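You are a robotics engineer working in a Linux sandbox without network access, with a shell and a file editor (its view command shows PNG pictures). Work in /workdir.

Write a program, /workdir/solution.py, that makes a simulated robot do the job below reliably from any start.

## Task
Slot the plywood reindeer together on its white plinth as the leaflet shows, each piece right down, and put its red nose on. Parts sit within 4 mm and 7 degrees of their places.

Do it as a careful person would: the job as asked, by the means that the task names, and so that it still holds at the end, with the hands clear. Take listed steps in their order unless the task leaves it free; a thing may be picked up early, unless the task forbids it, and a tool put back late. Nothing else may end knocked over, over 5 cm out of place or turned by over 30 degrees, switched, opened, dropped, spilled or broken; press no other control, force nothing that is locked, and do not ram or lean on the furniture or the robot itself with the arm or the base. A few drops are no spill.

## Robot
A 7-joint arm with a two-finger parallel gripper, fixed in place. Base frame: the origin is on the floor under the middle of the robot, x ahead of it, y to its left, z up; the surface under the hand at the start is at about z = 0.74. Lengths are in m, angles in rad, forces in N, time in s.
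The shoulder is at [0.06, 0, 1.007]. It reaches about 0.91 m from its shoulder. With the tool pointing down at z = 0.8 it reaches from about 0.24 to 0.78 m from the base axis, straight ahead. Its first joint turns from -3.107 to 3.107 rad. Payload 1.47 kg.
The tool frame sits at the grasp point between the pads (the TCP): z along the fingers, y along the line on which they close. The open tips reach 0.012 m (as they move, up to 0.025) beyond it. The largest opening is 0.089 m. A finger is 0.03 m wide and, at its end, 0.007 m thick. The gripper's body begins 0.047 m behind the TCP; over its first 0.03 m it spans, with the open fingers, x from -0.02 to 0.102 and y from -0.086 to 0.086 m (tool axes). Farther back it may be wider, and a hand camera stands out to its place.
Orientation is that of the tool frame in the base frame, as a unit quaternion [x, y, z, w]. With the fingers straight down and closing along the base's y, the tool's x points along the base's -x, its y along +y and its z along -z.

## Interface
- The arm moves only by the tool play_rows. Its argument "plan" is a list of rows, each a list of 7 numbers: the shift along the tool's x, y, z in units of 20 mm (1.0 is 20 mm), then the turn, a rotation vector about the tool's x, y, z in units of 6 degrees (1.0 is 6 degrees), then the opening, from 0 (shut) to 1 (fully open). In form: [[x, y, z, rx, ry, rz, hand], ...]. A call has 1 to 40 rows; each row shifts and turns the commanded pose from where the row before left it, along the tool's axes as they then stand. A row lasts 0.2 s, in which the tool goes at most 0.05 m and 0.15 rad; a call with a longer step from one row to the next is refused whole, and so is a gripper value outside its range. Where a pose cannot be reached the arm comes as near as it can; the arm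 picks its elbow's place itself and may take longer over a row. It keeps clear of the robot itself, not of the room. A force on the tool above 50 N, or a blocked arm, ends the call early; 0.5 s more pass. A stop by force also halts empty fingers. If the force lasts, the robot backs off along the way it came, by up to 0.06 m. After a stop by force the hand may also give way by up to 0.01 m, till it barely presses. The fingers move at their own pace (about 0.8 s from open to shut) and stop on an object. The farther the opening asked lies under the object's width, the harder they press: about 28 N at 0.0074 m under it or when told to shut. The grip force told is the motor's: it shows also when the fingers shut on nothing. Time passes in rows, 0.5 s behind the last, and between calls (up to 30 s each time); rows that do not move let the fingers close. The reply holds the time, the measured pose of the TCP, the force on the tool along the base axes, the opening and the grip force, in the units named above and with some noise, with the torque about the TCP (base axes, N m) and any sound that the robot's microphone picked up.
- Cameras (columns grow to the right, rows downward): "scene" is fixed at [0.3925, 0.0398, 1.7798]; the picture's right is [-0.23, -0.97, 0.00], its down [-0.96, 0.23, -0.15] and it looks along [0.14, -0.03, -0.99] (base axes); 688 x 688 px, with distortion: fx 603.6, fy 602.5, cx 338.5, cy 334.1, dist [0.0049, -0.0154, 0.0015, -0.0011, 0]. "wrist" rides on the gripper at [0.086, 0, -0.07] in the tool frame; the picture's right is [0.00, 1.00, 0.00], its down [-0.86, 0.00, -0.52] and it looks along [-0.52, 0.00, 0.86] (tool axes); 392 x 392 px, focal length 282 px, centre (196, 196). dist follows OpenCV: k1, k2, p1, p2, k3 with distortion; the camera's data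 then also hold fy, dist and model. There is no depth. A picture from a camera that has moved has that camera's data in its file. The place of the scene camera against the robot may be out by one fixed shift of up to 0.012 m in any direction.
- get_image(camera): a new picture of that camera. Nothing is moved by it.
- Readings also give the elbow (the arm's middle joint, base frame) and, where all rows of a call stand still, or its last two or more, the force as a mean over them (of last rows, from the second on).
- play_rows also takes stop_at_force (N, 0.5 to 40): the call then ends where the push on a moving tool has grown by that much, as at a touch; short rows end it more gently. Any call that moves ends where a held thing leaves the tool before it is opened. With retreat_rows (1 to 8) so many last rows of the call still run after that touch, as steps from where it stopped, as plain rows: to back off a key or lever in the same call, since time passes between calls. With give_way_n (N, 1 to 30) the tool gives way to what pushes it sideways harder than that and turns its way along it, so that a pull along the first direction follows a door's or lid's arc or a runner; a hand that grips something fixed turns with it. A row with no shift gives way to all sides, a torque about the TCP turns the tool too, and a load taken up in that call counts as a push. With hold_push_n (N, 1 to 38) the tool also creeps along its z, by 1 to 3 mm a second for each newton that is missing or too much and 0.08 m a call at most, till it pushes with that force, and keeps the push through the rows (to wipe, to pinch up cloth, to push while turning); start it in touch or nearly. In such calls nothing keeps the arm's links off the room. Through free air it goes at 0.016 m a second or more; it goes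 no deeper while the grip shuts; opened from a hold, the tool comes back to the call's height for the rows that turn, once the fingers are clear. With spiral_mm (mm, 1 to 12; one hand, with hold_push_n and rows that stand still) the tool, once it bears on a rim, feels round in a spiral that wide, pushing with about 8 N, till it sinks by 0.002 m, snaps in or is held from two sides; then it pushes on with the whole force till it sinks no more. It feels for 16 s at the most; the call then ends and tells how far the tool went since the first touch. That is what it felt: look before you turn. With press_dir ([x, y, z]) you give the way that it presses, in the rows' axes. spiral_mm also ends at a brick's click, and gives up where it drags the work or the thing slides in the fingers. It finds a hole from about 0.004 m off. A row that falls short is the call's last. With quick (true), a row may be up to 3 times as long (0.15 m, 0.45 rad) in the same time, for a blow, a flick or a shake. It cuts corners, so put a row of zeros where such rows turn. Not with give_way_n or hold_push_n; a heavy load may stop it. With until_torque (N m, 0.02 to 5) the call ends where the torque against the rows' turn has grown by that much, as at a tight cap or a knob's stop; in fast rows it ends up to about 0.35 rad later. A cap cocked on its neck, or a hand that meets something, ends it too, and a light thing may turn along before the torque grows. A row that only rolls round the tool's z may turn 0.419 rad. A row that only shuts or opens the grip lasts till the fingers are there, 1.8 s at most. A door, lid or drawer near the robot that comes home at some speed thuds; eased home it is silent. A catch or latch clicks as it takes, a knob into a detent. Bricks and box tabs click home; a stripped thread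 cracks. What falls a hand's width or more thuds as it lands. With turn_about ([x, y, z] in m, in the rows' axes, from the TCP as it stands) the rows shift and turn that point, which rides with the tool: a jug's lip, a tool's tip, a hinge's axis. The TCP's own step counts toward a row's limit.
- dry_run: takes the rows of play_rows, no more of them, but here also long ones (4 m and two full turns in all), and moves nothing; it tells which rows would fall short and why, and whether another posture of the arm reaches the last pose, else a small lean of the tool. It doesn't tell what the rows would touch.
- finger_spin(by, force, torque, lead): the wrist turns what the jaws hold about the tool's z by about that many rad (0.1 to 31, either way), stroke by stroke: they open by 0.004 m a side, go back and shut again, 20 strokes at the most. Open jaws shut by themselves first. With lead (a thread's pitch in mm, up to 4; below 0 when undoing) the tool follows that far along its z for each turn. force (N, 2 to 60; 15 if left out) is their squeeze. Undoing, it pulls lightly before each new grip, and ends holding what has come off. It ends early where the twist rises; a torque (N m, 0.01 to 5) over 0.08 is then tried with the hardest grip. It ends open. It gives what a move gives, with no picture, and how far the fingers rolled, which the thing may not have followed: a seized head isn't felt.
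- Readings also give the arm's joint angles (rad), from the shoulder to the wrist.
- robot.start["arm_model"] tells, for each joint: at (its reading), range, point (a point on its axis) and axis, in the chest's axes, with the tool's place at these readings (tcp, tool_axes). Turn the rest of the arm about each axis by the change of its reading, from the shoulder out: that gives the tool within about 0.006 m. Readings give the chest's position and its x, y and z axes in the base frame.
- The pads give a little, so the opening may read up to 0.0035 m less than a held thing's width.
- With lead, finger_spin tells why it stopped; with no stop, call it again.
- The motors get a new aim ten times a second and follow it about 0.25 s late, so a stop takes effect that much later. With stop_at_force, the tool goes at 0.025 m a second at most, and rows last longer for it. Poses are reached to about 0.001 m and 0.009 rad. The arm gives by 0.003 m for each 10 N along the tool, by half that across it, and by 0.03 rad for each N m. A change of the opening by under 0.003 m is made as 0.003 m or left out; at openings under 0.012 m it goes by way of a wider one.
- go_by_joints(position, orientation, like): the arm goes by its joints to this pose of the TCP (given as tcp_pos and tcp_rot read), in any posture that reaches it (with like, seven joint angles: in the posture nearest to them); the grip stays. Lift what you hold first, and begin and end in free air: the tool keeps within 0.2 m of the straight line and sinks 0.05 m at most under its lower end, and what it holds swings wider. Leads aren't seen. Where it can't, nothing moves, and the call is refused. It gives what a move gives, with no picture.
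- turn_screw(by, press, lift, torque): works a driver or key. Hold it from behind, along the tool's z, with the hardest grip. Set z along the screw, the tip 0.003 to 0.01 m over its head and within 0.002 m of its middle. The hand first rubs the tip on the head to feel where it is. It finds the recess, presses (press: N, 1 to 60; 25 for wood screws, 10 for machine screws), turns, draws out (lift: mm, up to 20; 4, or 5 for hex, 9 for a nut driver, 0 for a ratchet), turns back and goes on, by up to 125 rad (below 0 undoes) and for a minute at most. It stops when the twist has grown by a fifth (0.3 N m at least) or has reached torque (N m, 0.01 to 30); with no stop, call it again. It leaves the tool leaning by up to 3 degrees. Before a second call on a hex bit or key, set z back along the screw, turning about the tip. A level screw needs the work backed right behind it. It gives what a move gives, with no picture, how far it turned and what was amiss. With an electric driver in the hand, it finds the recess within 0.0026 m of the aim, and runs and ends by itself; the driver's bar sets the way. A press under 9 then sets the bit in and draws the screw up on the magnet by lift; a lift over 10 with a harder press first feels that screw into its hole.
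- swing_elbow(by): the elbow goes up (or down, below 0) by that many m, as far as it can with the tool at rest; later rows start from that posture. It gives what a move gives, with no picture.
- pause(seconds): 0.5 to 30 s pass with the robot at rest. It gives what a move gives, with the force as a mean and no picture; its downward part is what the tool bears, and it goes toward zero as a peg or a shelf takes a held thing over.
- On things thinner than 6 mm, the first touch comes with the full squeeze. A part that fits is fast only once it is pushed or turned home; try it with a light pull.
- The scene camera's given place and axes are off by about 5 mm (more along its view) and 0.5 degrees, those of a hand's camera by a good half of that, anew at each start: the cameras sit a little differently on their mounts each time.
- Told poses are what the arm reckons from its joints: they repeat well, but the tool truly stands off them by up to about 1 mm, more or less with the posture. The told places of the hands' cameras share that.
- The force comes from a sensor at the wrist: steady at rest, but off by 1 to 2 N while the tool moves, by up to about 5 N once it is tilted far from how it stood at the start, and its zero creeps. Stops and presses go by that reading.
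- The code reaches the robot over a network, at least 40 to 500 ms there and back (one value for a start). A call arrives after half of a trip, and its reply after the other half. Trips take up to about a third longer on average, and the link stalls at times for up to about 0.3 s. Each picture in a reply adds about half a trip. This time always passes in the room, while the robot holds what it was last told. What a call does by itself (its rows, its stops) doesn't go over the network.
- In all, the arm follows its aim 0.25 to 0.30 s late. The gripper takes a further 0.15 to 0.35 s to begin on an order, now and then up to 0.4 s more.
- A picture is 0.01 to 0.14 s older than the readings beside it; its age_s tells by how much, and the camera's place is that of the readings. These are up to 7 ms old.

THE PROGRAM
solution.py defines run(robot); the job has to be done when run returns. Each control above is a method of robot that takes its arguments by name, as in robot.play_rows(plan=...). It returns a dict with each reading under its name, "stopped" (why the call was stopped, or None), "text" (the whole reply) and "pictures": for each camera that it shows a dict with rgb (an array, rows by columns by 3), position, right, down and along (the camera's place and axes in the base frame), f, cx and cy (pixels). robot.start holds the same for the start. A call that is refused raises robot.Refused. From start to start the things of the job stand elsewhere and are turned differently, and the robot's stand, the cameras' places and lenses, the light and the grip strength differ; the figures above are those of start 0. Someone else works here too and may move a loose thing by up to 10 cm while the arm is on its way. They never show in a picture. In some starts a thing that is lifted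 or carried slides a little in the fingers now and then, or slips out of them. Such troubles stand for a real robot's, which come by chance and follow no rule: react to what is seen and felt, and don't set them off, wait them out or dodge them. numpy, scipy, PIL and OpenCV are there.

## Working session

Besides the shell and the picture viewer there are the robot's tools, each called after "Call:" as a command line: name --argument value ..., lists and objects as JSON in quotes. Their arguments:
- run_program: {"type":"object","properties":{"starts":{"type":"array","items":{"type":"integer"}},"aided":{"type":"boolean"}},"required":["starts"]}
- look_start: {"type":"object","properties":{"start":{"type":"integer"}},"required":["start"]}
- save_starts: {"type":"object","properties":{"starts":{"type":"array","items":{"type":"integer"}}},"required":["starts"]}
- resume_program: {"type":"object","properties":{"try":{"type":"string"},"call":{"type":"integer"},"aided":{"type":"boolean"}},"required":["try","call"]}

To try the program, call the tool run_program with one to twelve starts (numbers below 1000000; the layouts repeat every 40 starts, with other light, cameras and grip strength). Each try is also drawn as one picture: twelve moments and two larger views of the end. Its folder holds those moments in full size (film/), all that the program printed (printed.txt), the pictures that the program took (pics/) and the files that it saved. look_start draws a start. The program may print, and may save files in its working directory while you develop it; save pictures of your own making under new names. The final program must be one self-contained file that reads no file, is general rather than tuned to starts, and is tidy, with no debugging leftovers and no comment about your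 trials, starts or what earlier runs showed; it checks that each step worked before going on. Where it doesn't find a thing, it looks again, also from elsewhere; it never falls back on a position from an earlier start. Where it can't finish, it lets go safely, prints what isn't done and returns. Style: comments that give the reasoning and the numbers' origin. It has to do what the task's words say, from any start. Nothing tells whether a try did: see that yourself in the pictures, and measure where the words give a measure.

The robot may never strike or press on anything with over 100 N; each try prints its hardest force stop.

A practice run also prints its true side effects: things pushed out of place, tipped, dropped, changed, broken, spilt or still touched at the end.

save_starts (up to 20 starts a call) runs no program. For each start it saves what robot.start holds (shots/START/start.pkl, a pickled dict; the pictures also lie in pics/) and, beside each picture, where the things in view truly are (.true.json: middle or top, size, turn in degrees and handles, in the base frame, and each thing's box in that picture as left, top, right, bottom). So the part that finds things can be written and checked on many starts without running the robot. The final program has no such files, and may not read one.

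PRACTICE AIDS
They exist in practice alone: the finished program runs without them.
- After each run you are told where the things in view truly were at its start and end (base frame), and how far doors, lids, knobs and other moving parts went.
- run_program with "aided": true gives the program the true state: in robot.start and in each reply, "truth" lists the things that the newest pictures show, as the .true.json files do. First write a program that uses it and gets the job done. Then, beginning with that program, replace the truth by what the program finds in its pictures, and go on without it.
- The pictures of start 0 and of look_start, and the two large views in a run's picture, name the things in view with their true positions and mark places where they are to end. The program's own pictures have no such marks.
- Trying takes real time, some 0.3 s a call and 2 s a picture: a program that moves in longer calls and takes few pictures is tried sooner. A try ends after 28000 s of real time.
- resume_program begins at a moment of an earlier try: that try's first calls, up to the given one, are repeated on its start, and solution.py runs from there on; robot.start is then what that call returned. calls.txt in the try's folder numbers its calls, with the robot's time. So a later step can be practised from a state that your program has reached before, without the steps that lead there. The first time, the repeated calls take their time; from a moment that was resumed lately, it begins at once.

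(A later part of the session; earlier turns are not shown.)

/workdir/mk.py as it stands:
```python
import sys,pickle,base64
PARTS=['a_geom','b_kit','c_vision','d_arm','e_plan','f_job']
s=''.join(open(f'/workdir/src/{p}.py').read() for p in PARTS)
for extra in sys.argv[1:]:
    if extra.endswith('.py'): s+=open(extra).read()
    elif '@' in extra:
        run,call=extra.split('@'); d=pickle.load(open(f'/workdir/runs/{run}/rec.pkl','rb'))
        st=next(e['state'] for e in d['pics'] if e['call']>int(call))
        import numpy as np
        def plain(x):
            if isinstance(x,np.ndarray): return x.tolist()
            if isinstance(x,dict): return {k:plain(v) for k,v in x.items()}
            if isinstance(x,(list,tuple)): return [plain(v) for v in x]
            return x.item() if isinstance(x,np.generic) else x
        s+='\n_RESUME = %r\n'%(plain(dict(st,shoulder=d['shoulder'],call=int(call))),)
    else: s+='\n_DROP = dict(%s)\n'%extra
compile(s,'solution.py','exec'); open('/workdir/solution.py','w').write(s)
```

```bash
cd /workdir && for s in 6 13 17 38 1; do echo "=== $s"; grep -n "ASKEW\|put_aside\|set_down\|left the tool\|FORCED\|track(.*False\|guarded True\|release(\|!sound\| take(\|spiral\|press_down" runs/054_start$s/log.txt | cut -c1-215; done
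```

```text
=== 6
21:  61.2 c30  take(front legs, grip(w9 c0 tip[-0.  0. 45.] z[ -0.   0. -10.]), [ 0.  0. 25.])
37:  89.3 c46   release(front legs, [631.6  15.8 761.8] spin4 lean180)
52: 114.9 c62  take(hind legs, grip(w9 c0 tip[-0.  0. 45.] z[ -0.   0. -10.]), [ 0.  0. 25.])
61: 133.9 c74  ASKEW hind legs 21 -13
64: 135.6 c75   guarded True off [ 0.2  0.  12.7] [-0.7 -0.6  0.1]
69: 137.0 c77   guarded True off [-0.6 -0.5 31.4] [-0.2 -0.4 -0.4]
71: 138.0 c78   guarded True off [ 0.3 -0.2 33.6] [ 0.1 -0.4 -0.2]
73: 144.6 c79   press_down(, spiral_mm=4) -> None  [629.4 102.8 852.6][-0.2, -0.4, 0.1]
78: 147.6 c82   guarded True off [-2.8 -1.3 31.8] [ 0.3 -0.3 -0.4]
80: 149.4 c83   guarded True off [-1.9 -0.6 18.6] [-0.6 -0.2 -0.6]
81: 166.6 c84   press_down(, spiral_mm=4) -> None  [627.6 103.1 850.7][3.0, 0.0, 7.0]
86: 169.7 c87   guarded True off [-5.   0.3 13.3] [ 2.4  0.5 -1.1]
88: 170.9 c88   guarded True off [-4.9  0.5 18.7] [ 0.9  1.  -0.4]
89: 188.1 c89   press_down(, spiral_mm=4) -> None  [629.3 105.4 849.6][0.0, 1.6, 2.2]
94: 191.5 c92   guarded True off [-1.5 -0.9 15.9] [-0.2 -0.4  0.1]
96: 192.6 c93   guarded True off [-1.6 -0.5 16.4] [-0.5 -0.2  0. ]
97: 209.8 c94   press_down(, spiral_mm=4) -> None  [627.9 102.4 848.8][-1.0, 5.8, 6.2]
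102: 212.8 c97   guarded True off [-6.7 -0.6 15.6] [ 0.7  0.1 -1.5]
104: 214.1 c98   guarded True off [-6.  -0.6 15.3] [-0.5 -0.1 -0.2]
105: 231.3 c99   press_down(, spiral_mm=4) -> None  [625.8 104.1 848.5][3.5, -1.1, 5.3]
110: 234.4 c102  guarded True off [-4.1  0.6 19.1] [ 3.6 -0.4 -1.4]
112: 235.6 c103  guarded True off [-3.6  0.5 16.1] [ 3.6 -0.4 -1. ]
113: 252.9 c104  press_down(, spiral_mm=4) -> None  [626.9 100.1 848.5][3.6, 4.9, 3.9]
115: 254.5 c105 put_aside(hind legs)
118: 264.9 c111  set_down(hind legs, <REST grip(w9 c0 tip[ 6.3 -0.  28.1] z[  2.  -0. -10.]) to [452.  -89.1 791.9] spin-94 lean13>)
123: 268.9 c114   guarded True off [ 0.7  0.4 35.9] [-0.1 -0.5 -0.5]
124: 268.9 c114   release(hind legs, [452.8 -87.8 749.7] spin76 lean180)
143: 314.7 c147 take(hind legs, grip(w9 c0 tip[ 0.  0. 45.] z[  0.   0. -10.]), [ 0.  0. 25.])
159: 341.7 c163  release(hind legs, [630.1 102.4 763. ] spin-85 lean180)
174: 371.1 c180 take(body, grip(w9 c12 tip[55.   0.  77.3] z[-5.  0. -9.]), [ 0.  0. 25.])
190: 401.9 c196  release(body, [630.6  55.9 820.9] spin164 lean180)
207: 430.2 c212 take(saddle, grip(w9 c0 tip[-21.3   0.   14.2] z[  2.   0. -10.]), [ 0.  0. 25.])
216: 451.9 c224 ASKEW saddle 38 -15
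220: 454.3 c226  track(saddle) -> [#54 False]  slid[0. 0. 0.] [-0. -0.  0.] saddle*: [639.5  64.3 955.5] yaw-179.9 tilt15.1 err[ 7.5  0.3 43.5] T:yaw-90.0 tilt1
222: 454.3 c226 put_aside(saddle)
224: 459.6 c230  track(saddle) -> [#55 False]  slid[ 0.  -0.   0.5] [ 0.  0. -0.] saddle*: [ 537.6   -0.5 1123.9] yaw-179.8 tilt5.0 err[ 0.6  0.5 44.9] T:yaw-90.0 tilt13
225: 464.5 c232  set_down(saddle, <REST grip(w9 c0 tip[-26.8  -0.  -23.3] z[ -1.  -0. -10.]) to [468.6 377.9 741.4] spin6 lean0>)
227: 464.5 c233   track(saddle) -> [#56 False]  slid[-4.4 -0.   3.1] [-0.  7. -0.] saddle*: [453.  359.3 803.4] yaw-135.0 tilt2.0 err[-4.  -2.7 38.4] T:yaw-45.0 tilt3
229: 466.0 c234   guarded True off [ 3.8  1.4 13.6] [-0.7  0.1  0.7]
231: 467.2 c235   guarded True off [ 4.  -0.1 13.6] [-0.1 -0.3 -0.7]
232: 467.2 c235   release(saddle, [455.1 360.3 779.3] spin23 lean178)
253: 518.6 c268 take(saddle, grip(w9 c0 tip[-21.3   0.   14.2] z[  2.   0. -10.]), [ 0.  0. 25.])
270: 547.4 c284  release(saddle, [631.   65.1 841.6] spin-73 lean180)
286: 574.7 c300 take(ears, grip(w9 c0 tip[-23.    0.   11.5] z[ -0.   0. -10.]), [ 0.  0. 25.])
292: 585.3 c309  !stopped stopped in row 7: the held thing left the tool; the commanded pose is now the measured one [ 0.1 -0.5 -0.9]
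312: 633.6 c341 take(ears, grip(w9 c6 tip[23.   0.  11.5] z[  0.   0. -10.]), [ 0.  0. 25.])
321: 647.2 c353 !stopped stopped in row 14: the held thing left the tool; the commanded pose is now the measured on [ 0.4 -0.6 -0.9]
322: 647.2 c353 !sound ['heard: thud']
341: 695.3 c385 take(ears, grip(w18 c70 tip[-34.    3.   22.6] z[-0. 10.  0.]), [ 0.  0. 25.])
358: 724.2 c401  release(ears, [631.4  -2.5 923.5] spin-113 lean180)
374: 752.7 c417 take(antlers, grip(w9 c0 tip[-22.   0.  32.] z[ -0.   0. -10.]), [ 0.  0. 25.])
383: 774.0 c429 ASKEW antlers 22 -15
387: 776.5 c431  track(antlers) -> [#105 False]  slid[-0.   0.1 -0. ] [ 0. -0. -0.] antlers*: [ 632.6  -28.7 1017.5] yaw0.6 tilt15.5 err[ 0.6  0.3 16.5] T:yaw-90.0 tilt1
389: 776.5 c431 put_aside(antlers)
392: 788.5 c437  set_down(antlers, <REST grip(w9 c0 tip[-14.5   0.2  14.3] z[  3.   0. -10.]) to [ 446.7 -108.8  777.7] spin89 lean15>)
397: 792.2 c440   guarded True off [ 0.4  0.  16.6] [-0.6 -0.7  0.1]
398: 792.2 c440   release(antlers, [452.4 -88.1 755.7] spin-70 lean180)
421: 864.3 c485 take(antlers, grip(w9 c0 tip[-22.   0.  32.] z[ -0.   0. -10.]), [ 0.  0. 25.])
438: 896.3 c501  release(antlers, [632.2 -27.2 921.7] spin124 lean180)
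454: 920.2 c517 take(nose, grip(w21 c0 tip[0.  0.  1.5] z[  0.   0. -10.]), [ 0.  0. 25.])
471: 944.8 c533  release(nose, [632.5 -65.1 924.7] spin30 lean180)
=== 13
21:  63.2 c30  take(front legs, grip(w9 c0 tip[-0.  0. 45.] z[ -0.   0. -10.]), [ 0.  0. 25.])
37:  90.0 c46   release(front legs, [581.6 -34.5 763.1] spin71 lean180)
52: 117.6 c62  take(hind legs, grip(w9 c0 tip[ 0.  0. 45.] z[  0.   0. -10.]), [ 0.  0. 25.])
68: 144.6 c78   release(hind legs, [581.2  55.5 763.3] spin158 lean180)
83: 176.1 c95  take(body, grip(w9 c0 tip[ 2.  0. 21.] z[  0.   0. -10.]), [ 0.  0. 25.])
94: 193.2 c106 guarded True off [ 0.6  0.  23.8] [ 0.1  0.2 -0.2]
95: 193.2 c106 release(body, [695.8 286.1 749.3] spin164 lean180)
104: 207.9 c116 take(body, grip(w9 c0 tip[ 2.  0. 21.] z[  0.   0. -10.]), [ 0.  0. 25.])
113: 231.2 c128 ASKEW body 17 17
117: 233.8 c130  track(body) -> [#32 False]  slid[-0. -0.  0.] [ 0.  0. -0.] body*: [583.2 -22.6 947. ] yaw-89.9 tilt17.3 err[ 0.2 -8.6 10. ] T:yaw-90.0 tilt0
119: 233.8 c130 put_aside(body)
121: 240.4 c134  track(body) -> [#33 False]  slid[-0. -0.  0.] [ 0.1  0.  -0. ] body*: [ 529.9   -0.1 1126.1] yaw-179.7 tilt17.0 err[-9.1 -0.1 10.1] T:yaw-180.0 tilt0
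122: 247.7 c136  set_down(body, <REST grip(w9 c0 tip[ 9.4 -0.2  5.6] z[  3.  -0. -10.]) to [ 416.4 -154.6  769.6] spin-25 lean17>)
124: 247.7 c137   track(body) -> [#34 False]  slid[-0. -0.  0.] [0.1 0.  0. ] body*: [ 400.3 -139.9  842.9] yaw135.1 tilt0.1 err[-4.7  5.1 11.9] T:yaw135.0 tilt17
126: 249.4 c138   guarded True off [-0.6  0.4  9. ] [ 0.3 -0.2 -0.7]
128: 250.6 c139   guarded True off [ 0.2  0.1 34. ] [-0.1  0.7  0.6]
129: 250.6 c139   release(body, [ 418.2 -156.1  773.7] spin1 lean180)
151: 320.6 c184 take(body, grip(w9 c0 tip[ 3.7  0.  21.2] z[  2.   0. -10.]), [ 0.  0. 25.])
167: 351.9 c200  guarded True off [0.4 0.3 0.7] [0.1 0.4 0.3]
168: 351.9 c200  release(body, [581.3  10.2 821.4] spin-108 lean180)
185: 381.4 c216 take(saddle, grip(w9 c6 tip[21.3  0.  14.2] z[ -2.   0. -10.]), [ 0.  0. 25.])
202: 412.1 c232  release(saddle, [581.7  18.1 842.1] spin-111 lean180)
218: 440.9 c248 take(ears, grip(w9 c0 tip[-23.    0.   11.5] z[  0.   0. -10.]), [ 0.  0. 25.])
227: 461.8 c260 ASKEW ears 19 -7
231: 464.3 c262  track(ears) -> [#66 False]  slid[0.  1.1 0. ] [-0.3 -0.   0.2] ears*: [582.4 -50.9 995.4] yaw-179.4 tilt7.0 err[-0.6  0.1 21.4] T:yaw-90.0 tilt1
233: 464.3 c262 put_aside(ears)
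236: 474.5 c268  set_down(ears, <REST grip(w9 c0 tip[-24.2  -0.   12. ] z[ -1.   0. -10.]) to [411.5 291.5 777.2] spin-96 lean7>)
241: 479.0 c271   guarded True off [0.2 0.3 2.1] [0.1 0.1 0. ]
242: 479.0 c271   release(ears, [400.9 310.3 756.3] spin-86 lean180)
265: 548.5 c316 take(ears, grip(w9 c0 tip[-23.    0.   11.5] z[ -0.   0. -10.]), [ 0.  0. 25.])
274: 568.2 c328 !stopped stopped in row 8: the held thing left the tool; the commanded pose is now the measured one [ 0.5  0.2 -0.2]
293: 622.3 c360 take(ears, grip(w18 c70 tip[-34.    3.   22.6] z[-0. 10.  0.]), [ 0.  0. 25.])
310: 651.9 c376  release(ears, [581.6 -50.2 924.7] spin50 lean180)
326: 681.8 c392 take(antlers, grip(w9 c6 tip[22.  0. 32.] z[  0.   0. -10.]), [ 0.  0. 25.])
337: 701.0 c403 guarded True off [-0.6  0.  10.7] [-0.1  0.3  0.6]
338: 701.0 c403 release(antlers, [ 566.9 -179.8  749.7] spin160 lean180)
347: 716.4 c413 take(antlers, grip(w9 c6 tip[22.  0. 32.] z[  0.   0. -10.]), [ 0.  0. 25.])
364: 748.4 c429  release(antlers, [582.1 -74.4 922.4] spin-122 lean180)
380: 778.1 c445 take(nose, grip(w21 c9 tip[ 0. -0.  3.] z[  0.  -0. -10.]), [ 0.  0. 25.])
397: 806.3 c461  release(nose, [ 582.2 -112.3  926.1] spin170 lean180)
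=== 17
21:  67.0 c30  take(front legs, grip(w9 c0 tip[-0.  0. 45.] z[ -0.   0. -10.]), [ 0.  0. 25.])
37: 101.8 c46   release(front legs, [582.6 -34.6 763.7] spin-168 lean180)
52: 131.0 c62  take(hind legs, grip(w9 c0 tip[-0.  0. 45.] z[ -0.   0. -10.]), [ 0.  0. 25.])
61: 152.0 c74  ASKEW hind legs 19 -20
64: 154.2 c75   guarded True off [ 0.1 -0.5 12.6] [-0.3  0.   0.8]
69: 156.0 c77   guarded True off [ 0.4  0.  32.1] [0.6 0.3 1.4]
71: 157.3 c78   guarded True off [-0.1  0.  34.9] [0.2 0.6 0.8]
72: 174.7 c79   press_down(, spiral_mm=4) -> None  [580.1  58.6 867. ][-1.9, -4.1, 5.8]
77: 178.7 c82   guarded True off [ 1.2  1.2 24.5] [ 2.5 -1.1  0.2]
79: 180.0 c83   guarded True off [-0.2  1.4 32.9] [ 1.1 -1.5  0.7]
80: 197.5 c84   press_down(, spiral_mm=4) -> None  [581.9  53.7 866.1][-4.8, 4.0, 5.0]
85: 201.2 c87   guarded True off [ 1.2  0.3 28.9] [0.8 0.8 0.3]
87: 202.7 c88   guarded True off [-0.1  1.  32.6] [-1.4  0.7  1. ]
88: 220.2 c89   press_down(, spiral_mm=4) -> None  [577.   52.4 865. ][1.8, 1.6, 6.6]
93: 224.2 c92   guarded True off [-4.9 -3.4 29.2] [ 1.3  1.  -1.6]
95: 225.4 c93   guarded True off [-5.4 -3.2 31.2] [0.1 1.8 0.2]
96: 242.8 c94   press_down(, spiral_mm=4) -> None  [575.   52.7 863.6][1.6, 2.0, 6.8]
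101: 246.7 c97   guarded True off [-10.   -2.2  28.5] [ 0.2  2.4 -1. ]
103: 248.1 c98   guarded True off [-8.7 -1.8 29.6] [ 0.1  2.6 -0.2]
104: 265.5 c99   press_down(, spiral_mm=4) -> None  [580.1  56.7 863. ][-3.1, 0.2, 6.3]
109: 269.7 c102  guarded True off [2.6 1.3 6.5] [ 0.1 -0.4  0.5]
111: 271.1 c103  guarded True off [ 2.8  1.2 28. ] [0. 0. 1.]
112: 288.5 c104  press_down(, spiral_mm=4) -> None  [576.7  53.2 860.3][0.2, 4.1, 5.7]
114: 290.3 c105 put_aside(hind legs)
117: 301.6 c111  set_down(hind legs, <REST grip(w9 c0 tip[ 2.8 -0.3 47.8] z[ 3. -0. -9.]) to [401.2  13.8 812.2] spin-77 lean19>)
122: 305.8 c114   guarded True off [ 0.5 -0.2 26. ] [0.2 0.2 0.2]
123: 305.8 c114   release(hind legs, [403.2   8.6 752.4] spin49 lean180)
142: 356.2 c147 take(hind legs, grip(w9 c0 tip[-0.  0. 45.] z[ -0.   0. -10.]), [ 0.  0. 25.])
158: 385.4 c163  guarded True off [-0.1 -0.1  8.1] [ 0.2 -0.2  1. ]
159: 403.5 c164  press_down(, spiral_mm=4) -> None  [581.4  54.  832.7][0.3, 2.3, 5.9]
160: 403.5 c164  release(hind legs, [582.1  54.4 763.7] spin42 lean180)
175: 439.5 c181 take(body, grip(w9 c0 tip[ 2.  0. 21.] z[  0.   0. -10.]), [ 0.  0. 25.])
184: 456.3 c192 !sound ['heard: thud']
186: 462.5 c194 FORCED DROP body 0.23 [678.6 276.9 953.7] spin68 lean0
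204: 516.6 c226 take(body, grip(w75 c82 tip[-35.  10.  23.] z[ 6. -5. -6.]), [ 0.  0. 25.])
213: 538.7 c238 !stopped stopped in row 4: the held thing left the tool; the commanded pose is now the measured one [ 0.6 -0.7 -0.4]
232: 596.9 c271 take(body, grip(w46 c72 tip[58.4  4.5 68.2] z[-2. -9. -5.]), [ 0.  0. 25.])
242: 623.8 c283 set_down(body, <REST grip(w46 c72 tip[58.4  4.5 68.2] z[-2. -9. -5.]) to [391.1 263.5 820.6] spin-67 lean62>)
247: 629.6 c286  guarded True off [-0.3 -0.3  3.9] [-0.6 -0.2  0.7]
248: 629.6 c286  release(body, [417.3 324.9 740.7] spin159 lean180)
257: 645.8 c296 take(body, grip(w9 c0 tip[ 2.  0. 21.] z[  0.   0. -10.]), [ 0.  0. 25.])
266: 670.0 c308 ASKEW body 28 16
270: 672.6 c310  track(body) -> [#74 False]  slid[-0.1  0.1  0. ] [-0.1  0.1  0.1] body*: [582.9 -22.3 961. ] yaw-89.9 tilt15.7 err[-0.1 -8.3 21. ] T:yaw-90.0 tilt0
272: 672.6 c310 put_aside(body)
274: 680.0 c314  track(body) -> [#75 False]  slid[-0.  0.  0.] [ 0.1  0.  -0.1] body*: [ 531.2    0.1 1138.3] yaw-180.0 tilt15.7 err[-8.8  0.1 21.3] T:yaw180.0 tilt0
275: 688.2 c316  set_down(body, <REST grip(w9 c0 tip[12.8 -0.1 -5.4] z[  3.  -0. -10.]) to [428.   -9.1 769.3] spin1 lean40>)
277: 688.2 c317   track(body) -> [#76 False]  slid[ 0. -0. -0.] [ 0. -0.  0.] body*: [399.4  14.8 838.5] yaw-169.6 tilt42.3 err[-8.6 13.8 16.5] T:yaw-180.0 tilt40
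280: 692.5 c319   guarded True off [ 0.8 -0.5  8. ] [-0.7  0.4  1. ]
281: 692.5 c319   release(body, [439.5 -20.1 774.1] spin-136 lean137)
301: 747.5 c352 take(body, grip(w46 c72 tip[58.6 10.  68.7] z[-3. -5. -8.]), [ 0.  0. 25.])
311: 778.4 c364 set_down(body, <REST grip(w46 c72 tip[58.6 10.  68.7] z[-3. -5. -8.]) to [387.8 -36.6 829. ] spin-34 lean36>)
316: 784.4 c367  release(body, [420.   25.  740.9] spin-135 lean180)
325: 801.0 c377 take(body, grip(w9 c0 tip[ 3.7  0.  21.2] z[  2.   0. -10.]), [ 0.  0. 25.])
341: 833.8 c393  release(body, [582.   10.2 822.2] spin77 lean180)
358: 865.6 c409 take(saddle, grip(w9 c12 tip[ 0.  0. 26.] z[  0.   0. -10.]), [ 0.  0. 25.])
375: 897.4 c425  release(saddle, [582.2  17.2 842.1] spin126 lean180)
391: 928.0 c441 take(ears, grip(w9 c0 tip[-23.    0.   11.5] z[  0.   0. -10.]), [ 0.  0. 25.])
408: 958.5 c457  release(ears, [582.4 -50.8 925.9] spin-148 lean180)
424: 985.9 c473 take(antlers, grip(w9 c6 tip[22.  0. 32.] z[  0.   0. -10.]), [ 0.  0. 25.])
433:1010.5 c485 ASKEW antlers 22 -16
437:1013.1 c487  track(antlers) -> [#118 False]  slid[0.8 0.  1.8] [-0.1 -2.   0.1] antlers*: [ 583.7  -75.  1016.7] yaw-179.4 tilt17.9 err[ 0.7  1.  15.7] T:yaw-90.0 tilt2
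439:1013.1 c487 put_aside(antlers)
441:1018.8 c491  track(antlers) -> [#119 False]  slid[0.8 0.4 1.9] [-0.4 -2.1  0.1] antlers*: [ 583.1   -0.2 1102.4] yaw-179.5 tilt17.9 err[ 1.1 -0.2 15.4] T:yaw-90.0 tilt2
442:1018.8 c493  !stopped stopped in row 20: the held thing left the tool; the commanded pose is now the measured on [-0.4 -0.1 -0.2]
443:1018.8 c493  !sound ['heard: thud']
444:1025.0 c493 put_aside RAISED Slipped('the piece slipped out of the fingers')
463:1075.3 c523 take(antlers, grip(w9 c6 tip[20.3  0.  32.2] z[ -2.   0. -10.]), [ 0.  0. 25.])
480:1115.7 c539  release(antlers, [582.2 -75.  923.1] spin-109 lean180)
496:1147.0 c555 take(nose, grip(w21 c9 tip[-0.  0.  3.] z[ -0.   0. -10.]), [ 0.  0. 25.])
513:1177.3 c571  release(nose, [ 581.6 -113.7  925.9] spin130 lean180)
=== 38
21:  57.4 c30  take(front legs, grip(w9 c0 tip[-0.  0. 45.] z[ -0.   0. -10.]), [ 0.  0. 25.])
30:  80.8 c42  ASKEW front legs 26 2
37:  85.4 c45   guarded True off [ 1.   0.2 10.1] [-0.1  0.   1.1]
39:  86.6 c46   release(front legs, [581.2 -35.5 762.6] spin23 lean180)
54: 112.2 c62  take(hind legs, grip(w9 c0 tip[-0.  0. 45.] z[ -0.   0. -10.]), [ 0.  0. 25.])
65: 127.3 c73  guarded True off [ 0.2  0.  25. ] [-0.2  0.1  0.2]
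66: 127.3 c73  release(hind legs, [566.9 273.5 748.8] spin-17 lean180)
75: 142.2 c83  take(hind legs, grip(w9 c0 tip[-0.  0. 45.] z[ -0.   0. -10.]), [ 0.  0. 25.])
91: 165.3 c99   release(hind legs, [581.3  54.1 762.8] spin-57 lean180)
106: 194.9 c116 take(body, grip(w9 c0 tip[ 2.  0. 21.] z[  0.   0. -10.]), [ 0.  0. 25.])
122: 222.2 c132  guarded True off [0.7 0.5 3.7] [-0.4 -0.5  0.2]
123: 222.2 c132  release(body, [580.7   9.1 820.5] spin-76 lean180)
140: 250.1 c148 take(saddle, grip(w9 c0 tip[-21.3   0.   14.2] z[  2.   0. -10.]), [ 0.  0. 25.])
149: 269.1 c160 ASKEW saddle 33 9
153: 271.5 c162  track(saddle) -> [#40 False]  slid[0. 0. 0.] [-0. -0.  0.] saddle*: [587.4  18.7 938.6] yaw179.4 tilt9.0 err[ 6.4 -0.3 28.6] T:yaw-91.0 tilt1
155: 271.5 c162 put_aside(saddle)
157: 276.5 c166  track(saddle) -> [#41 False]  slid[0. 0. 0.] [-0. -0.  0.] saddle*: [ 538.6    0.  1109.8] yaw-179.8 tilt19.2 err[ 0.6  0.  28.8] T:yaw-90.0 tilt9
158: 283.9 c168  set_down(saddle, <REST grip(w9 c0 tip[ -9.3  -0.  -16.4] z[ 3.  0. -9.]) to [423.    3.5 758.4] spin-0 lean40>)
160: 283.9 c169   track(saddle) -> [#42 False]  slid[0. 0. 0.] [-0. -0.  0.] saddle*: [401.7   9.2 804.9] yaw-167.5 tilt43.9 err[ 0.7 18.2 22.9] T:yaw-90.0 tilt41
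163: 287.0 c171   guarded True off [0.5 0.9 8.7] [0.  0.2 1. ]
164: 287.0 c171   release(saddle, [409.3  -3.6 768.6] spin-130 lean136)
185: 334.6 c204 take(saddle, grip(w57 c52 tip[-0.  10.   3.1] z[-0. -5. -9.]), [ 0.  0. 25.])
194: 351.8 c216 !stopped stopped in row 6: the held thing left the tool; the commanded pose is now the measured one [ 0.9 -0.3  0.1]
195: 351.8 c216 !sound ['heard: thud']
214: 402.1 c248 take(saddle, grip(w57 c52 tip[  0.  -10.    3.1] z[ 0.  5. -9.]), [ 0.  0. 25.])
220: 413.9 c257  !stopped stopped in row 6: the held thing left the tool; the commanded pose is now the measured one [ 0.3 -0.1 -0.3]
241: 463.4 c290 take(saddle, grip(w63 c82 tip[ -2.8 -10.    8.3] z[-4.  5. -8.]), [ 0.  0. 25.])
258: 502.6 c308  release(saddle, [581.1  18.1 841.9] spin-4 lean180)
274: 528.2 c324 take(ears, grip(w9 c0 tip[-23.    0.   11.5] z[ -0.   0. -10.]), [ 0.  0. 25.])
283: 546.6 c336 ASKEW ears 33 5
287: 549.0 c338  track(ears) -> [#83 False]  slid[1.1 0.9 1.8] [ 0.3  2.  -0.3] ears*: [ 581.4  -52.1 1005.8] yaw-0.6 tilt2.8 err[ 0.4 -1.1 32.8] T:yaw-90.0 tilt1
289: 549.0 c338 put_aside(ears)
291: 553.1 c342  track(ears) -> [#84 False]  slid[0.  0.5 0. ] [ 0.2  0.  -0.1] ears*: [ 583.3   -1.3 1114.1] yaw-0.5 tilt4.7 err[ 0.3 -1.3 35.1] T:yaw-90.0 tilt1
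292: 558.8 c344  set_down(ears, <REST grip(w9 c0 tip[-26.5   0.4 -21.8] z[ -1.  -0. -10.]) to [396.3 331.6 741.8] spin-115 lean0>)
294: 558.8 c345   track(ears) -> [#85 False]  slid[-0.  1. -0.] [ 0.3 -0.  -0.3] ears*: [399.9 309.6 797.9] yaw-75.6 tilt4.2 err[-1.1 -2.4 34.9] T:yaw-165.0 tilt0
296: 560.2 c346   guarded True off [-0.7  0.4  9.2] [ 0.2 -0.4  0.9]
298: 561.3 c347   guarded True off [-0.5  0.5  9.7] [ 0.4 -0.3  0.5]
299: 561.3 c347   release(ears, [401.4 308.  774.9] spin71 lean176)
322: 623.9 c392 take(ears, grip(w9 c0 tip[-23.    0.   11.5] z[ -0.   0. -10.]), [ 0.  0. 25.])
339: 653.7 c408  release(ears, [581.4 -50.7 925.5] spin-122 lean180)
355: 679.3 c424 take(antlers, grip(w9 c6 tip[22.  0. 32.] z[  0.   0. -10.]), [ 0.  0. 25.])
363: 694.4 c434 track(antlers) -> [#108 False]  slid[-0.1  0.6 -0.1] [-0.1  0.1 -0.3] antlers*: [ 566.  -181.3  819.9] yaw179.4 tilt0.3 err[-2.  -0.3 18.9] T:yaw-91.0 tilt18
366: 696.0 c435 guarded True off [ 0.1  0.  20.9] [ 0.5 -0.1  1.1]
367: 696.0 c435 release(antlers, [ 566.4 -180.6  749.6] spin72 lean180)
383: 754.8 c469 take(antlers, grip(w9 c6 tip[17.   0.  33.3] z[-5.  0. -9.]), [ 0.  0. 25.])
392: 771.0 c481 !stopped stopped in row 13: the held thing left the tool; the commanded pose is now the measured on [ 0.8 -0.8  0.4]
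411: 824.0 c513 take(antlers, grip(w9 c6 tip[18.6  0.  32.6] z[-3.  0. -9.]), [ 0.  0. 25.])
428: 857.2 c529  release(antlers, [580.7 -75.2 922.3] spin45 lean180)
444: 885.4 c545 take(nose, grip(w21 c0 tip[-0.  -0.   1.5] z[ -0.  -0. -10.]), [ 0.  0. 25.])
461: 910.6 c561  release(nose, [ 581.3 -113.4  925.3] spin43 lean180)
=== 1
21:  67.7 c30  take(front legs, grip(w9 c0 tip[-0.  0. 45.] z[ -0.   0. -10.]), [ 0.  0. 25.])
37:  98.0 c46   release(front legs, [581.9 -85.1 762.6] spin48 lean180)
52: 126.8 c62  take(hind legs, grip(w9 c0 tip[ 0.  0. 45.] z[  0.   0. -10.]), [ 0.  0. 25.])
68: 153.9 c78   release(hind legs, [582.2   4.7 763.8] spin-42 lean180)
83: 179.4 c94  take(body, grip(w9 c0 tip[ 2.  0. 21.] z[  0.   0. -10.]), [ 0.  0. 25.])
94: 205.4 c106 guarded True off [ 0.2  0.2 14.8] [ 0.4  0.1 -0.3]
95: 205.4 c106 release(body, [696.6 235.  749.9] spin-116 lean180)
104: 221.0 c116 take(body, grip(w9 c0 tip[ 2.  0. 21.] z[  0.   0. -10.]), [ 0.  0. 25.])
113: 244.9 c128 ASKEW body 32 0
117: 247.6 c130  track(body) -> [#32 False]  slid[ 0.1  0.  -0. ] [-0.  -0.1 -0. ] body*: [582.5 -64.4 970.8] yaw-90.1 tilt0.1 err[-0.5  0.6 32.8] T:yaw-90.0 tilt0
119: 247.6 c130 put_aside(body)
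121: 254.7 c134  track(body) -> [#33 False]  slid[-0.  -0.2  0. ] [0.1 0.  0.1] body*: [ 538.2    0.5 1149.4] yaw-179.7 tilt0.2 err[ 1.2  0.5 33.4] T:yaw-180.0 tilt0
122: 261.5 c136  set_down(body, <REST grip(w9 c0 tip[  1.6   0.1 -10.6] z[  0.  -0. -10.]) to [ 416.7 -355.4  754.7] spin-5 lean0>)
124: 261.5 c137   track(body) -> [#34 False]  slid[ 0.1  0.1 -0. ] [-0.  -0.1 -0. ] body*: [ 399.6 -339.5  842.8] yaw134.7 tilt0.4 err[ 0.6 -1.5 33.8] T:yaw135.0 tilt0
126: 263.5 c138   guarded True off [-0.3  0.3  7.7] [ 0.2  0.  -0.3]
128: 264.8 c139   guarded True off [-0.1  0.  19.6] [0.3 0.  0.2]
129: 264.8 c139   release(body, [ 417.9 -356.4  773.1] spin-84 lean180)
151: 341.0 c184 take(body, grip(w9 c0 tip[ 2.  0. 21.] z[  0.   0. -10.]), [ 0.  0. 25.])
167: 373.5 c200  guarded True off [ 0.1 -0.  -0.3] [ 0.7  0.  -0.6]
168: 373.5 c200  release(body, [582.2 -40.4 821.4] spin7 lean180)
185: 403.9 c216 take(saddle, grip(w9 c6 tip[21.3  0.  14.2] z[ -2.   0. -10.]), [ 0.  0. 25.])
202: 435.3 c232  release(saddle, [582.3 -32.  842.4] spin179 lean180)
218: 465.0 c248 take(ears, grip(w9 c0 tip[-23.    0.   11.5] z[ -0.   0. -10.]), [ 0.  0. 25.])
235: 494.3 c264  release(ears, [ 583.  -100.2  926. ] spin-147 lean180)
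251: 526.7 c280 take(antlers, grip(w9 c0 tip[-22.   0.  32.] z[ -0.   0. -10.]), [ 0.  0. 25.])
268: 557.5 c296  release(antlers, [ 582.6 -124.6  922.6] spin-114 lean180)
284: 584.5 c312 take(nose, grip(w21 c0 tip[ 0.  -0.   1.5] z[  0.  -0. -10.]), [ 0.  0. 25.])
301: 616.1 c328  release(nose, [ 583.  -162.6  925.6] spin-46 lean180)
```

```bash
cd /workdir && python3 mk.py && python3 lint.py; awk 'length>100' solution.py | head; wc -l solution.py; cp -r src src_bak10; cp solution.py solution_final3.py; grep -n -i -E "harness|askew|pickle|open\(" solution.py | head -20
```

```text
missing attr Piece middle 418
2173 solution.py
```

Call:
run_program --starts '[320,323,327,331,334,338,341,345,348,352,355,359]'

```text
start 320: the program ran to its end; ended at 507 s after 272 calls; force stops 0; side effects: none; picture: runs/055_start320/film.png
truly, at the start (base frame, m): pair of reindeer legs middle [0.567, 0.335, 0.8], turned -90.0 degrees; pair of reindeer legs middle [0.567, 0.275, 0.8], turned -90.0 degrees; reindeer body middle [0.697, 0.262, 0.812], turned -90.0 degrees; reindeer saddle middle [0.567, -0.245, 0.772], turned -90.0 degrees; reindeer ears middle [0.567, -0.31, 0.764], turned -90.0 degrees; reindeer antlers middle [0.567, -0.18, 0.794], turned -90.0 degrees; reindeer nose middle [0.687, -0.215, 0.766], turned -90.0 degrees; reindeer plinth middle [0.582, 0.01, 0.762], turned -90.0 degrees; reindeer work board middle [0.637, 0.01, 0.752], turned -90.0 degrees
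truly, at the end (base frame, m): pair of reindeer legs middle [0.58, 0.052, 0.814], turned -89.0 degrees; pair of reindeer legs middle [0.582, -0.038, 0.814], turned -89.0 degrees; reindeer body middle [0.581, -0.016, 0.884], turned -89.0 degrees; reindeer saddle middle [0.581, 0.015, 0.865], turned -89.0 degrees; reindeer ears middle [0.582, -0.053, 0.94], turned -89.0 degrees; reindeer antlers middle [0.582, -0.077, 0.967], turned -89.0 degrees; reindeer nose middle [0.583, -0.116, 0.934], turned -154.0 degrees; reindeer plinth middle [0.581, 0.007, 0.762], turned -89.0 degrees; reindeer work board middle [0.636, 0.008, 0.752], turned -90.0 degrees
The reindeer is finished.

start 323: the program ran to its end; ended at 501 s after 260 calls; force stops 0; side effects: none; picture: runs/055_start323/film.png
truly, at the start (base frame, m): pair of reindeer legs middle [0.617, 0.385, 0.8], turned -90.0 degrees; pair of reindeer legs middle [0.617, 0.325, 0.8], turned -90.0 degrees; reindeer body middle [0.747, 0.312, 0.812], turned -90.0 degrees; reindeer saddle middle [0.617, -0.195, 0.772], turned -90.0 degrees; reindeer ears middle [0.617, -0.26, 0.764], turned -90.0 degrees; reindeer antlers middle [0.617, -0.13, 0.794], turned -90.0 degrees; reindeer nose middle [0.737, -0.165, 0.766], turned -90.0 degrees; reindeer plinth middle [0.632, 0.06, 0.762], turned -90.0 degrees; reindeer work board middle [0.687, 0.06, 0.752], turned -90.0 degrees
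truly, at the end (base frame, m): reindeer body middle [0.632, 0.037, 0.884], turned -90.0 degrees; reindeer plinth middle [0.632, 0.06, 0.762], turned -90.0 degrees
The reindeer is finished.

start 327: the program ran to its end; ended at 444 s after 260 calls; force stops 0; side effects: none; picture: runs/055_start327/film.png
truly, at the start (base frame, m): pair of reindeer legs middle [0.567, 0.285, 0.8], turned -90.0 degrees; pair of reindeer legs middle [0.567, 0.225, 0.8], turned -90.0 degrees; reindeer body middle [0.697, 0.212, 0.812], turned -90.0 degrees; reindeer saddle middle [0.567, -0.295, 0.772], turned -90.0 degrees; reindeer ears middle [0.567, -0.36, 0.764], turned -90.0 degrees; reindeer antlers middle [0.567, -0.23, 0.794], turned -90.0 degrees; reindeer nose middle [0.687, -0.265, 0.766], turned -90.0 degrees; reindeer plinth middle [0.582, -0.04, 0.762], turned -90.0 degrees; reindeer work board middle [0.637, -0.04, 0.752], turned -90.0 degrees
truly, at the end (base frame, m): pair of reindeer legs middle [0.582, -0.085, 0.814], turned -90.0 degrees; pair of reindeer legs middle [0.582, 0.005, 0.814], turned -90.0 degrees; reindeer body middle [0.582, -0.063, 0.884], turned -90.0 degrees; reindeer saddle middle [0.582, -0.032, 0.865], turned -91.0 degrees; reindeer ears middle [0.582, -0.1, 0.94], turned -90.0 degrees; reindeer antlers middle [0.581, -0.124, 0.967], turned -90.0 degrees; reindeer nose middle [0.581, -0.163, 0.934], turned -150.0 degrees; reindeer plinth middle [0.582, -0.04, 0.762], turned -90.0 degrees; reindeer work board middle [0.637, -0.04, 0.752], turned -90.0 degrees
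The reindeer is finished.

start 331: the program ran to its end; ended at 536 s after 281 calls; force stops 0; side effects: none; picture: runs/055_start331/film.png
truly, at the start (base frame, m): pair of reindeer legs middle [0.567, 0.235, 0.8], turned -90.0 degrees; pair of reindeer legs middle [0.567, 0.175, 0.8], turned -90.0 degrees; reindeer body middle [0.697, 0.162, 0.812], turned -90.0 degrees; reindeer saddle middle [0.567, -0.345, 0.772], turned -90.0 degrees; reindeer ears middle [0.567, -0.41, 0.764], turned -90.0 degrees; reindeer antlers middle [0.567, -0.28, 0.794], turned -90.0 degrees; reindeer nose middle [0.687, -0.315, 0.766], turned -90.0 degrees
truly, at the end (base frame, m): pair of reindeer legs middle [0.581, -0.046, 0.814], turned -90.0 degrees; pair of reindeer legs middle [0.581, -0.136, 0.814], turned -90.0 degrees; reindeer body middle [0.581, -0.113, 0.884], turned -90.0 degrees; reindeer saddle middle [0.581, -0.083, 0.865], turned -90.0 degrees; reindeer ears middle [0.581, -0.151, 0.94], turned -90.0 degrees; reindeer antlers middle [0.581, -0.174, 0.967], turned -90.0 degrees; reindeer nose middle [0.581, -0.214, 0.934], turned -159.0 degrees; reindeer plinth middle [0.581, -0.091, 0.762], turned -90.0 degrees
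The reindeer is finished.

start 334: the program ran to its end; ended at 562 s after 276 calls; force stops 0; side effects: none; picture: runs/055_start334/film.png
truly, at the start (base frame, m): pair of reindeer legs middle [0.567, 0.235, 0.8], turned -90.0 degrees; pair of reindeer legs middle [0.567, 0.175, 0.8], turned -90.0 degrees; reindeer body middle [0.697, 0.162, 0.812], turned -90.0 degrees; reindeer saddle middle [0.567, -0.345, 0.772], turned -90.0 degrees; reindeer ears middle [0.567, -0.41, 0.764], turned -90.0 degrees; reindeer antlers middle [0.567, -0.28, 0.794], turned -90.0 degrees; reindeer nose middle [0.687, -0.315, 0.766], turned -90.0 degrees; reindeer plinth middle [0.582, -0.09, 0.762], turned -90.0 degrees; reindeer work board middle [0.637, -0.09, 0.752], turned -90.0 degrees
truly, at the end (base frame, m): pair of reindeer legs middle [0.581, -0.046, 0.814], turned -90.0 degrees; pair of reindeer legs middle [0.581, -0.136, 0.814], turned -90.0 degrees; reindeer body middle [0.581, -0.114, 0.884], turned -90.0 degrees; reindeer saddle middle [0.58, -0.084, 0.865], turned -90.0 degrees; reindeer ears middle [0.581, -0.151, 0.94], turned -90.0 degrees; reindeer antlers middle [0.581, -0.175, 0.967], turned -90.0 degrees; reindeer nose middle [0.582, -0.214, 0.934], turned -154.0 degrees; reindeer plinth middle [0.581, -0.091, 0.762], turned -90.0 degrees
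The reindeer is finished.

start 338: the program ran to its end; ended at 452 s after 260 calls; force stops 0; side effects: none; picture: runs/055_start338/film.png
truly, at the start (base frame, m): pair of reindeer legs middle [0.567, 0.335, 0.8], turned -90.0 degrees; pair of reindeer legs middle [0.567, 0.275, 0.8], turned -90.0 degrees; reindeer body middle [0.697, 0.262, 0.812], turned -90.0 degrees; reindeer saddle middle [0.567, -0.245, 0.772], turned -90.0 degrees; reindeer ears middle [0.567, -0.31, 0.764], turned -90.0 degrees; reindeer antlers middle [0.567, -0.18, 0.794], turned -90.0 degrees; reindeer nose middle [0.687, -0.215, 0.766], turned -90.0 degrees; reindeer plinth middle [0.582, 0.01, 0.762], turned -90.0 degrees
truly, at the end (base frame, m): pair of reindeer legs middle [0.582, -0.034, 0.814], turned -90.0 degrees; pair of reindeer legs middle [0.582, 0.056, 0.814], turned -90.0 degrees; reindeer body middle [0.582, -0.012, 0.884], turned -90.0 degrees; reindeer saddle middle [0.582, 0.019, 0.865], turned -90.0 degrees; reindeer ears middle [0.582, -0.049, 0.94], turned -90.0 degrees; reindeer antlers middle [0.582, -0.073, 0.967], turned -90.0 degrees; reindeer nose middle [0.582, -0.112, 0.934], turned -149.0 degrees; reindeer plinth middle [0.582, 0.011, 0.762], turned -90.0 degrees; reindeer work board middle [0.637, 0.01, 0.752], turned -90.0 degrees
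The reindeer is finished.

start 341: the program ran to its end; ended at 504 s after 260 calls; force stops 0; side effects: none; picture: runs/055_start341/film.png
truly, at the start (base frame, m): pair of reindeer legs middle [0.567, 0.435, 0.8], turned -90.0 degrees; pair of reindeer legs middle [0.567, 0.375, 0.8], turned -90.0 degrees; reindeer body middle [0.697, 0.362, 0.812], turned -90.0 degrees; reindeer saddle middle [0.567, -0.145, 0.772], turned -90.0 degrees; reindeer ears middle [0.567, -0.21, 0.764], turned -90.0 degrees; reindeer antlers middle [0.567, -0.08, 0.794], turned -90.0 degrees; reindeer nose middle [0.687, -0.115, 0.766], turned -90.0 degrees; reindeer plinth middle [0.582, 0.11, 0.762], turned -90.0 degrees
truly, at the end (base frame, m): pair of reindeer legs middle [0.582, 0.065, 0.814], turned -90.0 degrees; pair of reindeer legs middle [0.581, 0.155, 0.814], turned -90.0 degrees; reindeer body middle [0.582, 0.087, 0.884], turned -90.0 degrees; reindeer plinth middle [0.582, 0.11, 0.762], turned -90.0 degrees
The reindeer is finished.

start 345: the program ran to its end; ended at 472 s after 261 calls; force stops 0; side effects: none; picture: runs/055_start345/film.png
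truly, at the start (base frame, m): pair of reindeer legs middle [0.567, 0.435, 0.8], turned -90.0 degrees; pair of reindeer legs middle [0.567, 0.375, 0.8], turned -90.0 degrees; reindeer body middle [0.697, 0.362, 0.812], turned -90.0 degrees; reindeer saddle middle [0.567, -0.145, 0.772], turned -90.0 degrees; reindeer ears middle [0.567, -0.21, 0.764], turned -90.0 degrees; reindeer antlers middle [0.567, -0.08, 0.794], turned -90.0 degrees; reindeer nose middle [0.687, -0.115, 0.766], turned -90.0 degrees; reindeer plinth middle [0.582, 0.11, 0.762], turned -90.0 degrees
truly, at the end (base frame, m): pair of reindeer legs middle [0.581, 0.064, 0.814], turned -90.0 degrees; pair of reindeer legs middle [0.582, 0.154, 0.814], turned -90.0 degrees; reindeer body middle [0.582, 0.086, 0.884], turned -90.0 degrees; reindeer plinth middle [0.581, 0.109, 0.762], turned -90.0 degrees
The reindeer is finished.

start 348: the program ran to its end; ended at 455 s after 261 calls; force stops 0; side effects: none; picture: runs/055_start348/film.png
truly, at the start (base frame, m): pair of reindeer legs middle [0.567, 0.335, 0.8], turned -90.0 degrees; pair of reindeer legs middle [0.567, 0.275, 0.8], turned -90.0 degrees; reindeer body middle [0.697, 0.262, 0.812], turned -90.0 degrees; reindeer saddle middle [0.567, -0.245, 0.772], turned -90.0 degrees; reindeer ears middle [0.567, -0.31, 0.764], turned -90.0 degrees; reindeer antlers middle [0.567, -0.18, 0.794], turned -90.0 degrees; reindeer nose middle [0.687, -0.215, 0.766], turned -90.0 degrees; reindeer plinth middle [0.582, 0.01, 0.762], turned -90.0 degrees
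truly, at the end (base frame, m): pair of reindeer legs middle [0.583, 0.056, 0.814], turned -90.0 degrees; pair of reindeer legs middle [0.583, -0.034, 0.814], turned -90.0 degrees; reindeer body middle [0.583, -0.012, 0.884], turned -90.0 degrees; reindeer saddle middle [0.583, 0.018, 0.865], turned -90.0 degrees; reindeer ears middle [0.583, -0.049, 0.94], turned -90.0 degrees; reindeer antlers middle [0.583, -0.073, 0.967], turned -90.0 degrees; reindeer nose middle [0.582, -0.112, 0.934], turned -154.0 degrees; reindeer plinth middle [0.583, 0.011, 0.762], turned -90.0 degrees; reindeer work board middle [0.637, 0.01, 0.752], turned -90.0 degrees
The reindeer is finished.

start 352: the program ran to its end; ended at 608 s after 282 calls; force stops 0; side effects: none; picture: runs/055_start352/film.png
truly, at the start (base frame, m): pair of reindeer legs middle [0.567, 0.335, 0.8], turned -90.0 degrees; pair of reindeer legs middle [0.567, 0.275, 0.8], turned -90.0 degrees; reindeer body middle [0.697, 0.262, 0.812], turned -90.0 degrees; reindeer saddle middle [0.567, -0.245, 0.772], turned -90.0 degrees; reindeer ears middle [0.567, -0.31, 0.764], turned -90.0 degrees; reindeer antlers middle [0.567, -0.18, 0.794], turned -90.0 degrees; reindeer nose middle [0.687, -0.215, 0.766], turned -90.0 degrees; reindeer plinth middle [0.582, 0.01, 0.762], turned -90.0 degrees
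truly, at the end (base frame, m): reindeer body middle [0.582, -0.014, 0.884], turned -90.0 degrees; reindeer ears middle [0.582, -0.051, 0.94], turned -90.0 degrees; reindeer antlers middle [0.582, -0.075, 0.967], turned -90.0 degrees; reindeer nose middle [0.582, -0.114, 0.934], turned -151.0 degrees; reindeer plinth middle [0.582, 0.009, 0.762], turned -90.0 degrees; reindeer work board middle [0.637, 0.01, 0.752], turned -90.0 degrees
The reindeer is finished.

start 355: the program ran to its end; ended at 634 s after 316 calls; force stops 0; side effects: none; picture: runs/055_start355/film.png
truly, at the start (base frame, m): pair of reindeer legs middle [0.567, 0.335, 0.8], turned -90.0 degrees; pair of reindeer legs middle [0.567, 0.275, 0.8], turned -90.0 degrees; reindeer body middle [0.697, 0.262, 0.812], turned -90.0 degrees; reindeer saddle middle [0.567, -0.245, 0.772], turned -90.0 degrees; reindeer ears middle [0.567, -0.31, 0.764], turned -90.0 degrees; reindeer antlers middle [0.567, -0.18, 0.794], turned -90.0 degrees; reindeer nose middle [0.687, -0.215, 0.766], turned -90.0 degrees; reindeer plinth middle [0.582, 0.01, 0.762], turned -90.0 degrees; reindeer work board middle [0.637, 0.01, 0.752], turned -90.0 degrees
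truly, at the end (base frame, m): pair of reindeer legs middle [0.581, 0.055, 0.814], turned -90.0 degrees; pair of reindeer legs middle [0.581, -0.035, 0.814], turned -90.0 degrees; reindeer body middle [0.581, -0.012, 0.884], turned -90.0 degrees; reindeer saddle middle [0.581, 0.019, 0.865], turned -90.0 degrees; reindeer ears middle [0.581, -0.049, 0.94], turned -90.0 degrees; reindeer antlers middle [0.581, -0.074, 0.967], turned -90.0 degrees; reindeer nose middle [0.581, -0.112, 0.934], turned -148.0 degrees; reindeer plinth middle [0.582, 0.01, 0.762], turned -90.0 degrees; reindeer work board middle [0.637, 0.01, 0.752], turned -90.0 degrees
Setback: the antlers slid too far in the fingers
The reindeer is finished.

start 359: the program ran to its end; ended at 594 s after 305 calls; force stops 0; side effects: none; picture: runs/055_start359/film.png
truly, at the start (base frame, m): pair of reindeer legs middle [0.567, 0.335, 0.8], turned -90.0 degrees; pair of reindeer legs middle [0.567, 0.275, 0.8], turned -90.0 degrees; reindeer body middle [0.697, 0.262, 0.812], turned -90.0 degrees; reindeer saddle middle [0.567, -0.245, 0.772], turned -90.0 degrees; reindeer ears middle [0.567, -0.31, 0.764], turned -90.0 degrees; reindeer antlers middle [0.567, -0.18, 0.794], turned -90.0 degrees; reindeer nose middle [0.687, -0.215, 0.766], turned -90.0 degrees; reindeer plinth middle [0.582, 0.01, 0.762], turned -90.0 degrees; reindeer work board middle [0.637, 0.01, 0.752], turned -90.0 degrees
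truly, at the end (base frame, m): pair of reindeer legs middle [0.582, 0.056, 0.814], turned -90.0 degrees; pair of reindeer legs middle [0.582, -0.034, 0.814], turned -90.0 degrees; reindeer body middle [0.582, -0.012, 0.884], turned -90.0 degrees; reindeer saddle middle [0.582, 0.018, 0.865], turned -90.0 degrees; reindeer ears middle [0.582, -0.049, 0.94], turned -90.0 degrees; reindeer antlers middle [0.582, -0.074, 0.967], turned -90.0 degrees; reindeer nose middle [0.582, -0.113, 0.934], turned -156.0 degrees; reindeer plinth middle [0.582, 0.011, 0.762], turned -90.0 degrees; reindeer work board middle [0.637, 0.01, 0.752], turned -90.0 degrees
Setback: the piece slipped out of the fingers
The reindeer is finished.
```

```bash
cd /workdir && cat last.py && python3 last.py 055_start323 055_start341 055_start345 055_start352; ls runs/055_start323 runs/055_start323/film
```

```text
import cv2,glob,sys,numpy as np
rows=[]
for r in sys.argv[1:]:
    fs=sorted(glob.glob(f'runs/{r}/pics/*_wrist.png'),key=lambda f:int(f.split('/')[-1].split('_')[0]))[-3:]
    ims=[cv2.imread(f) for f in fs]
    cv2.putText(ims[0],r,(5,20),0,0.6,(0,255,255),2)
    rows.append(np.vstack(ims))
cv2.imwrite('m.png',np.hstack(rows))
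runs/055_start323:
calls.txt
film
film.png
pics
printed.txt
solution.py

runs/055_start323/film:
00_0s.png
01_24s.png
02_58s.png
03_89s.png
04_125s.png
05_147s.png
06_187s.png
07_223s.png
08_278s.png
09_357s.png
10_422s.png
11_501s.png
```

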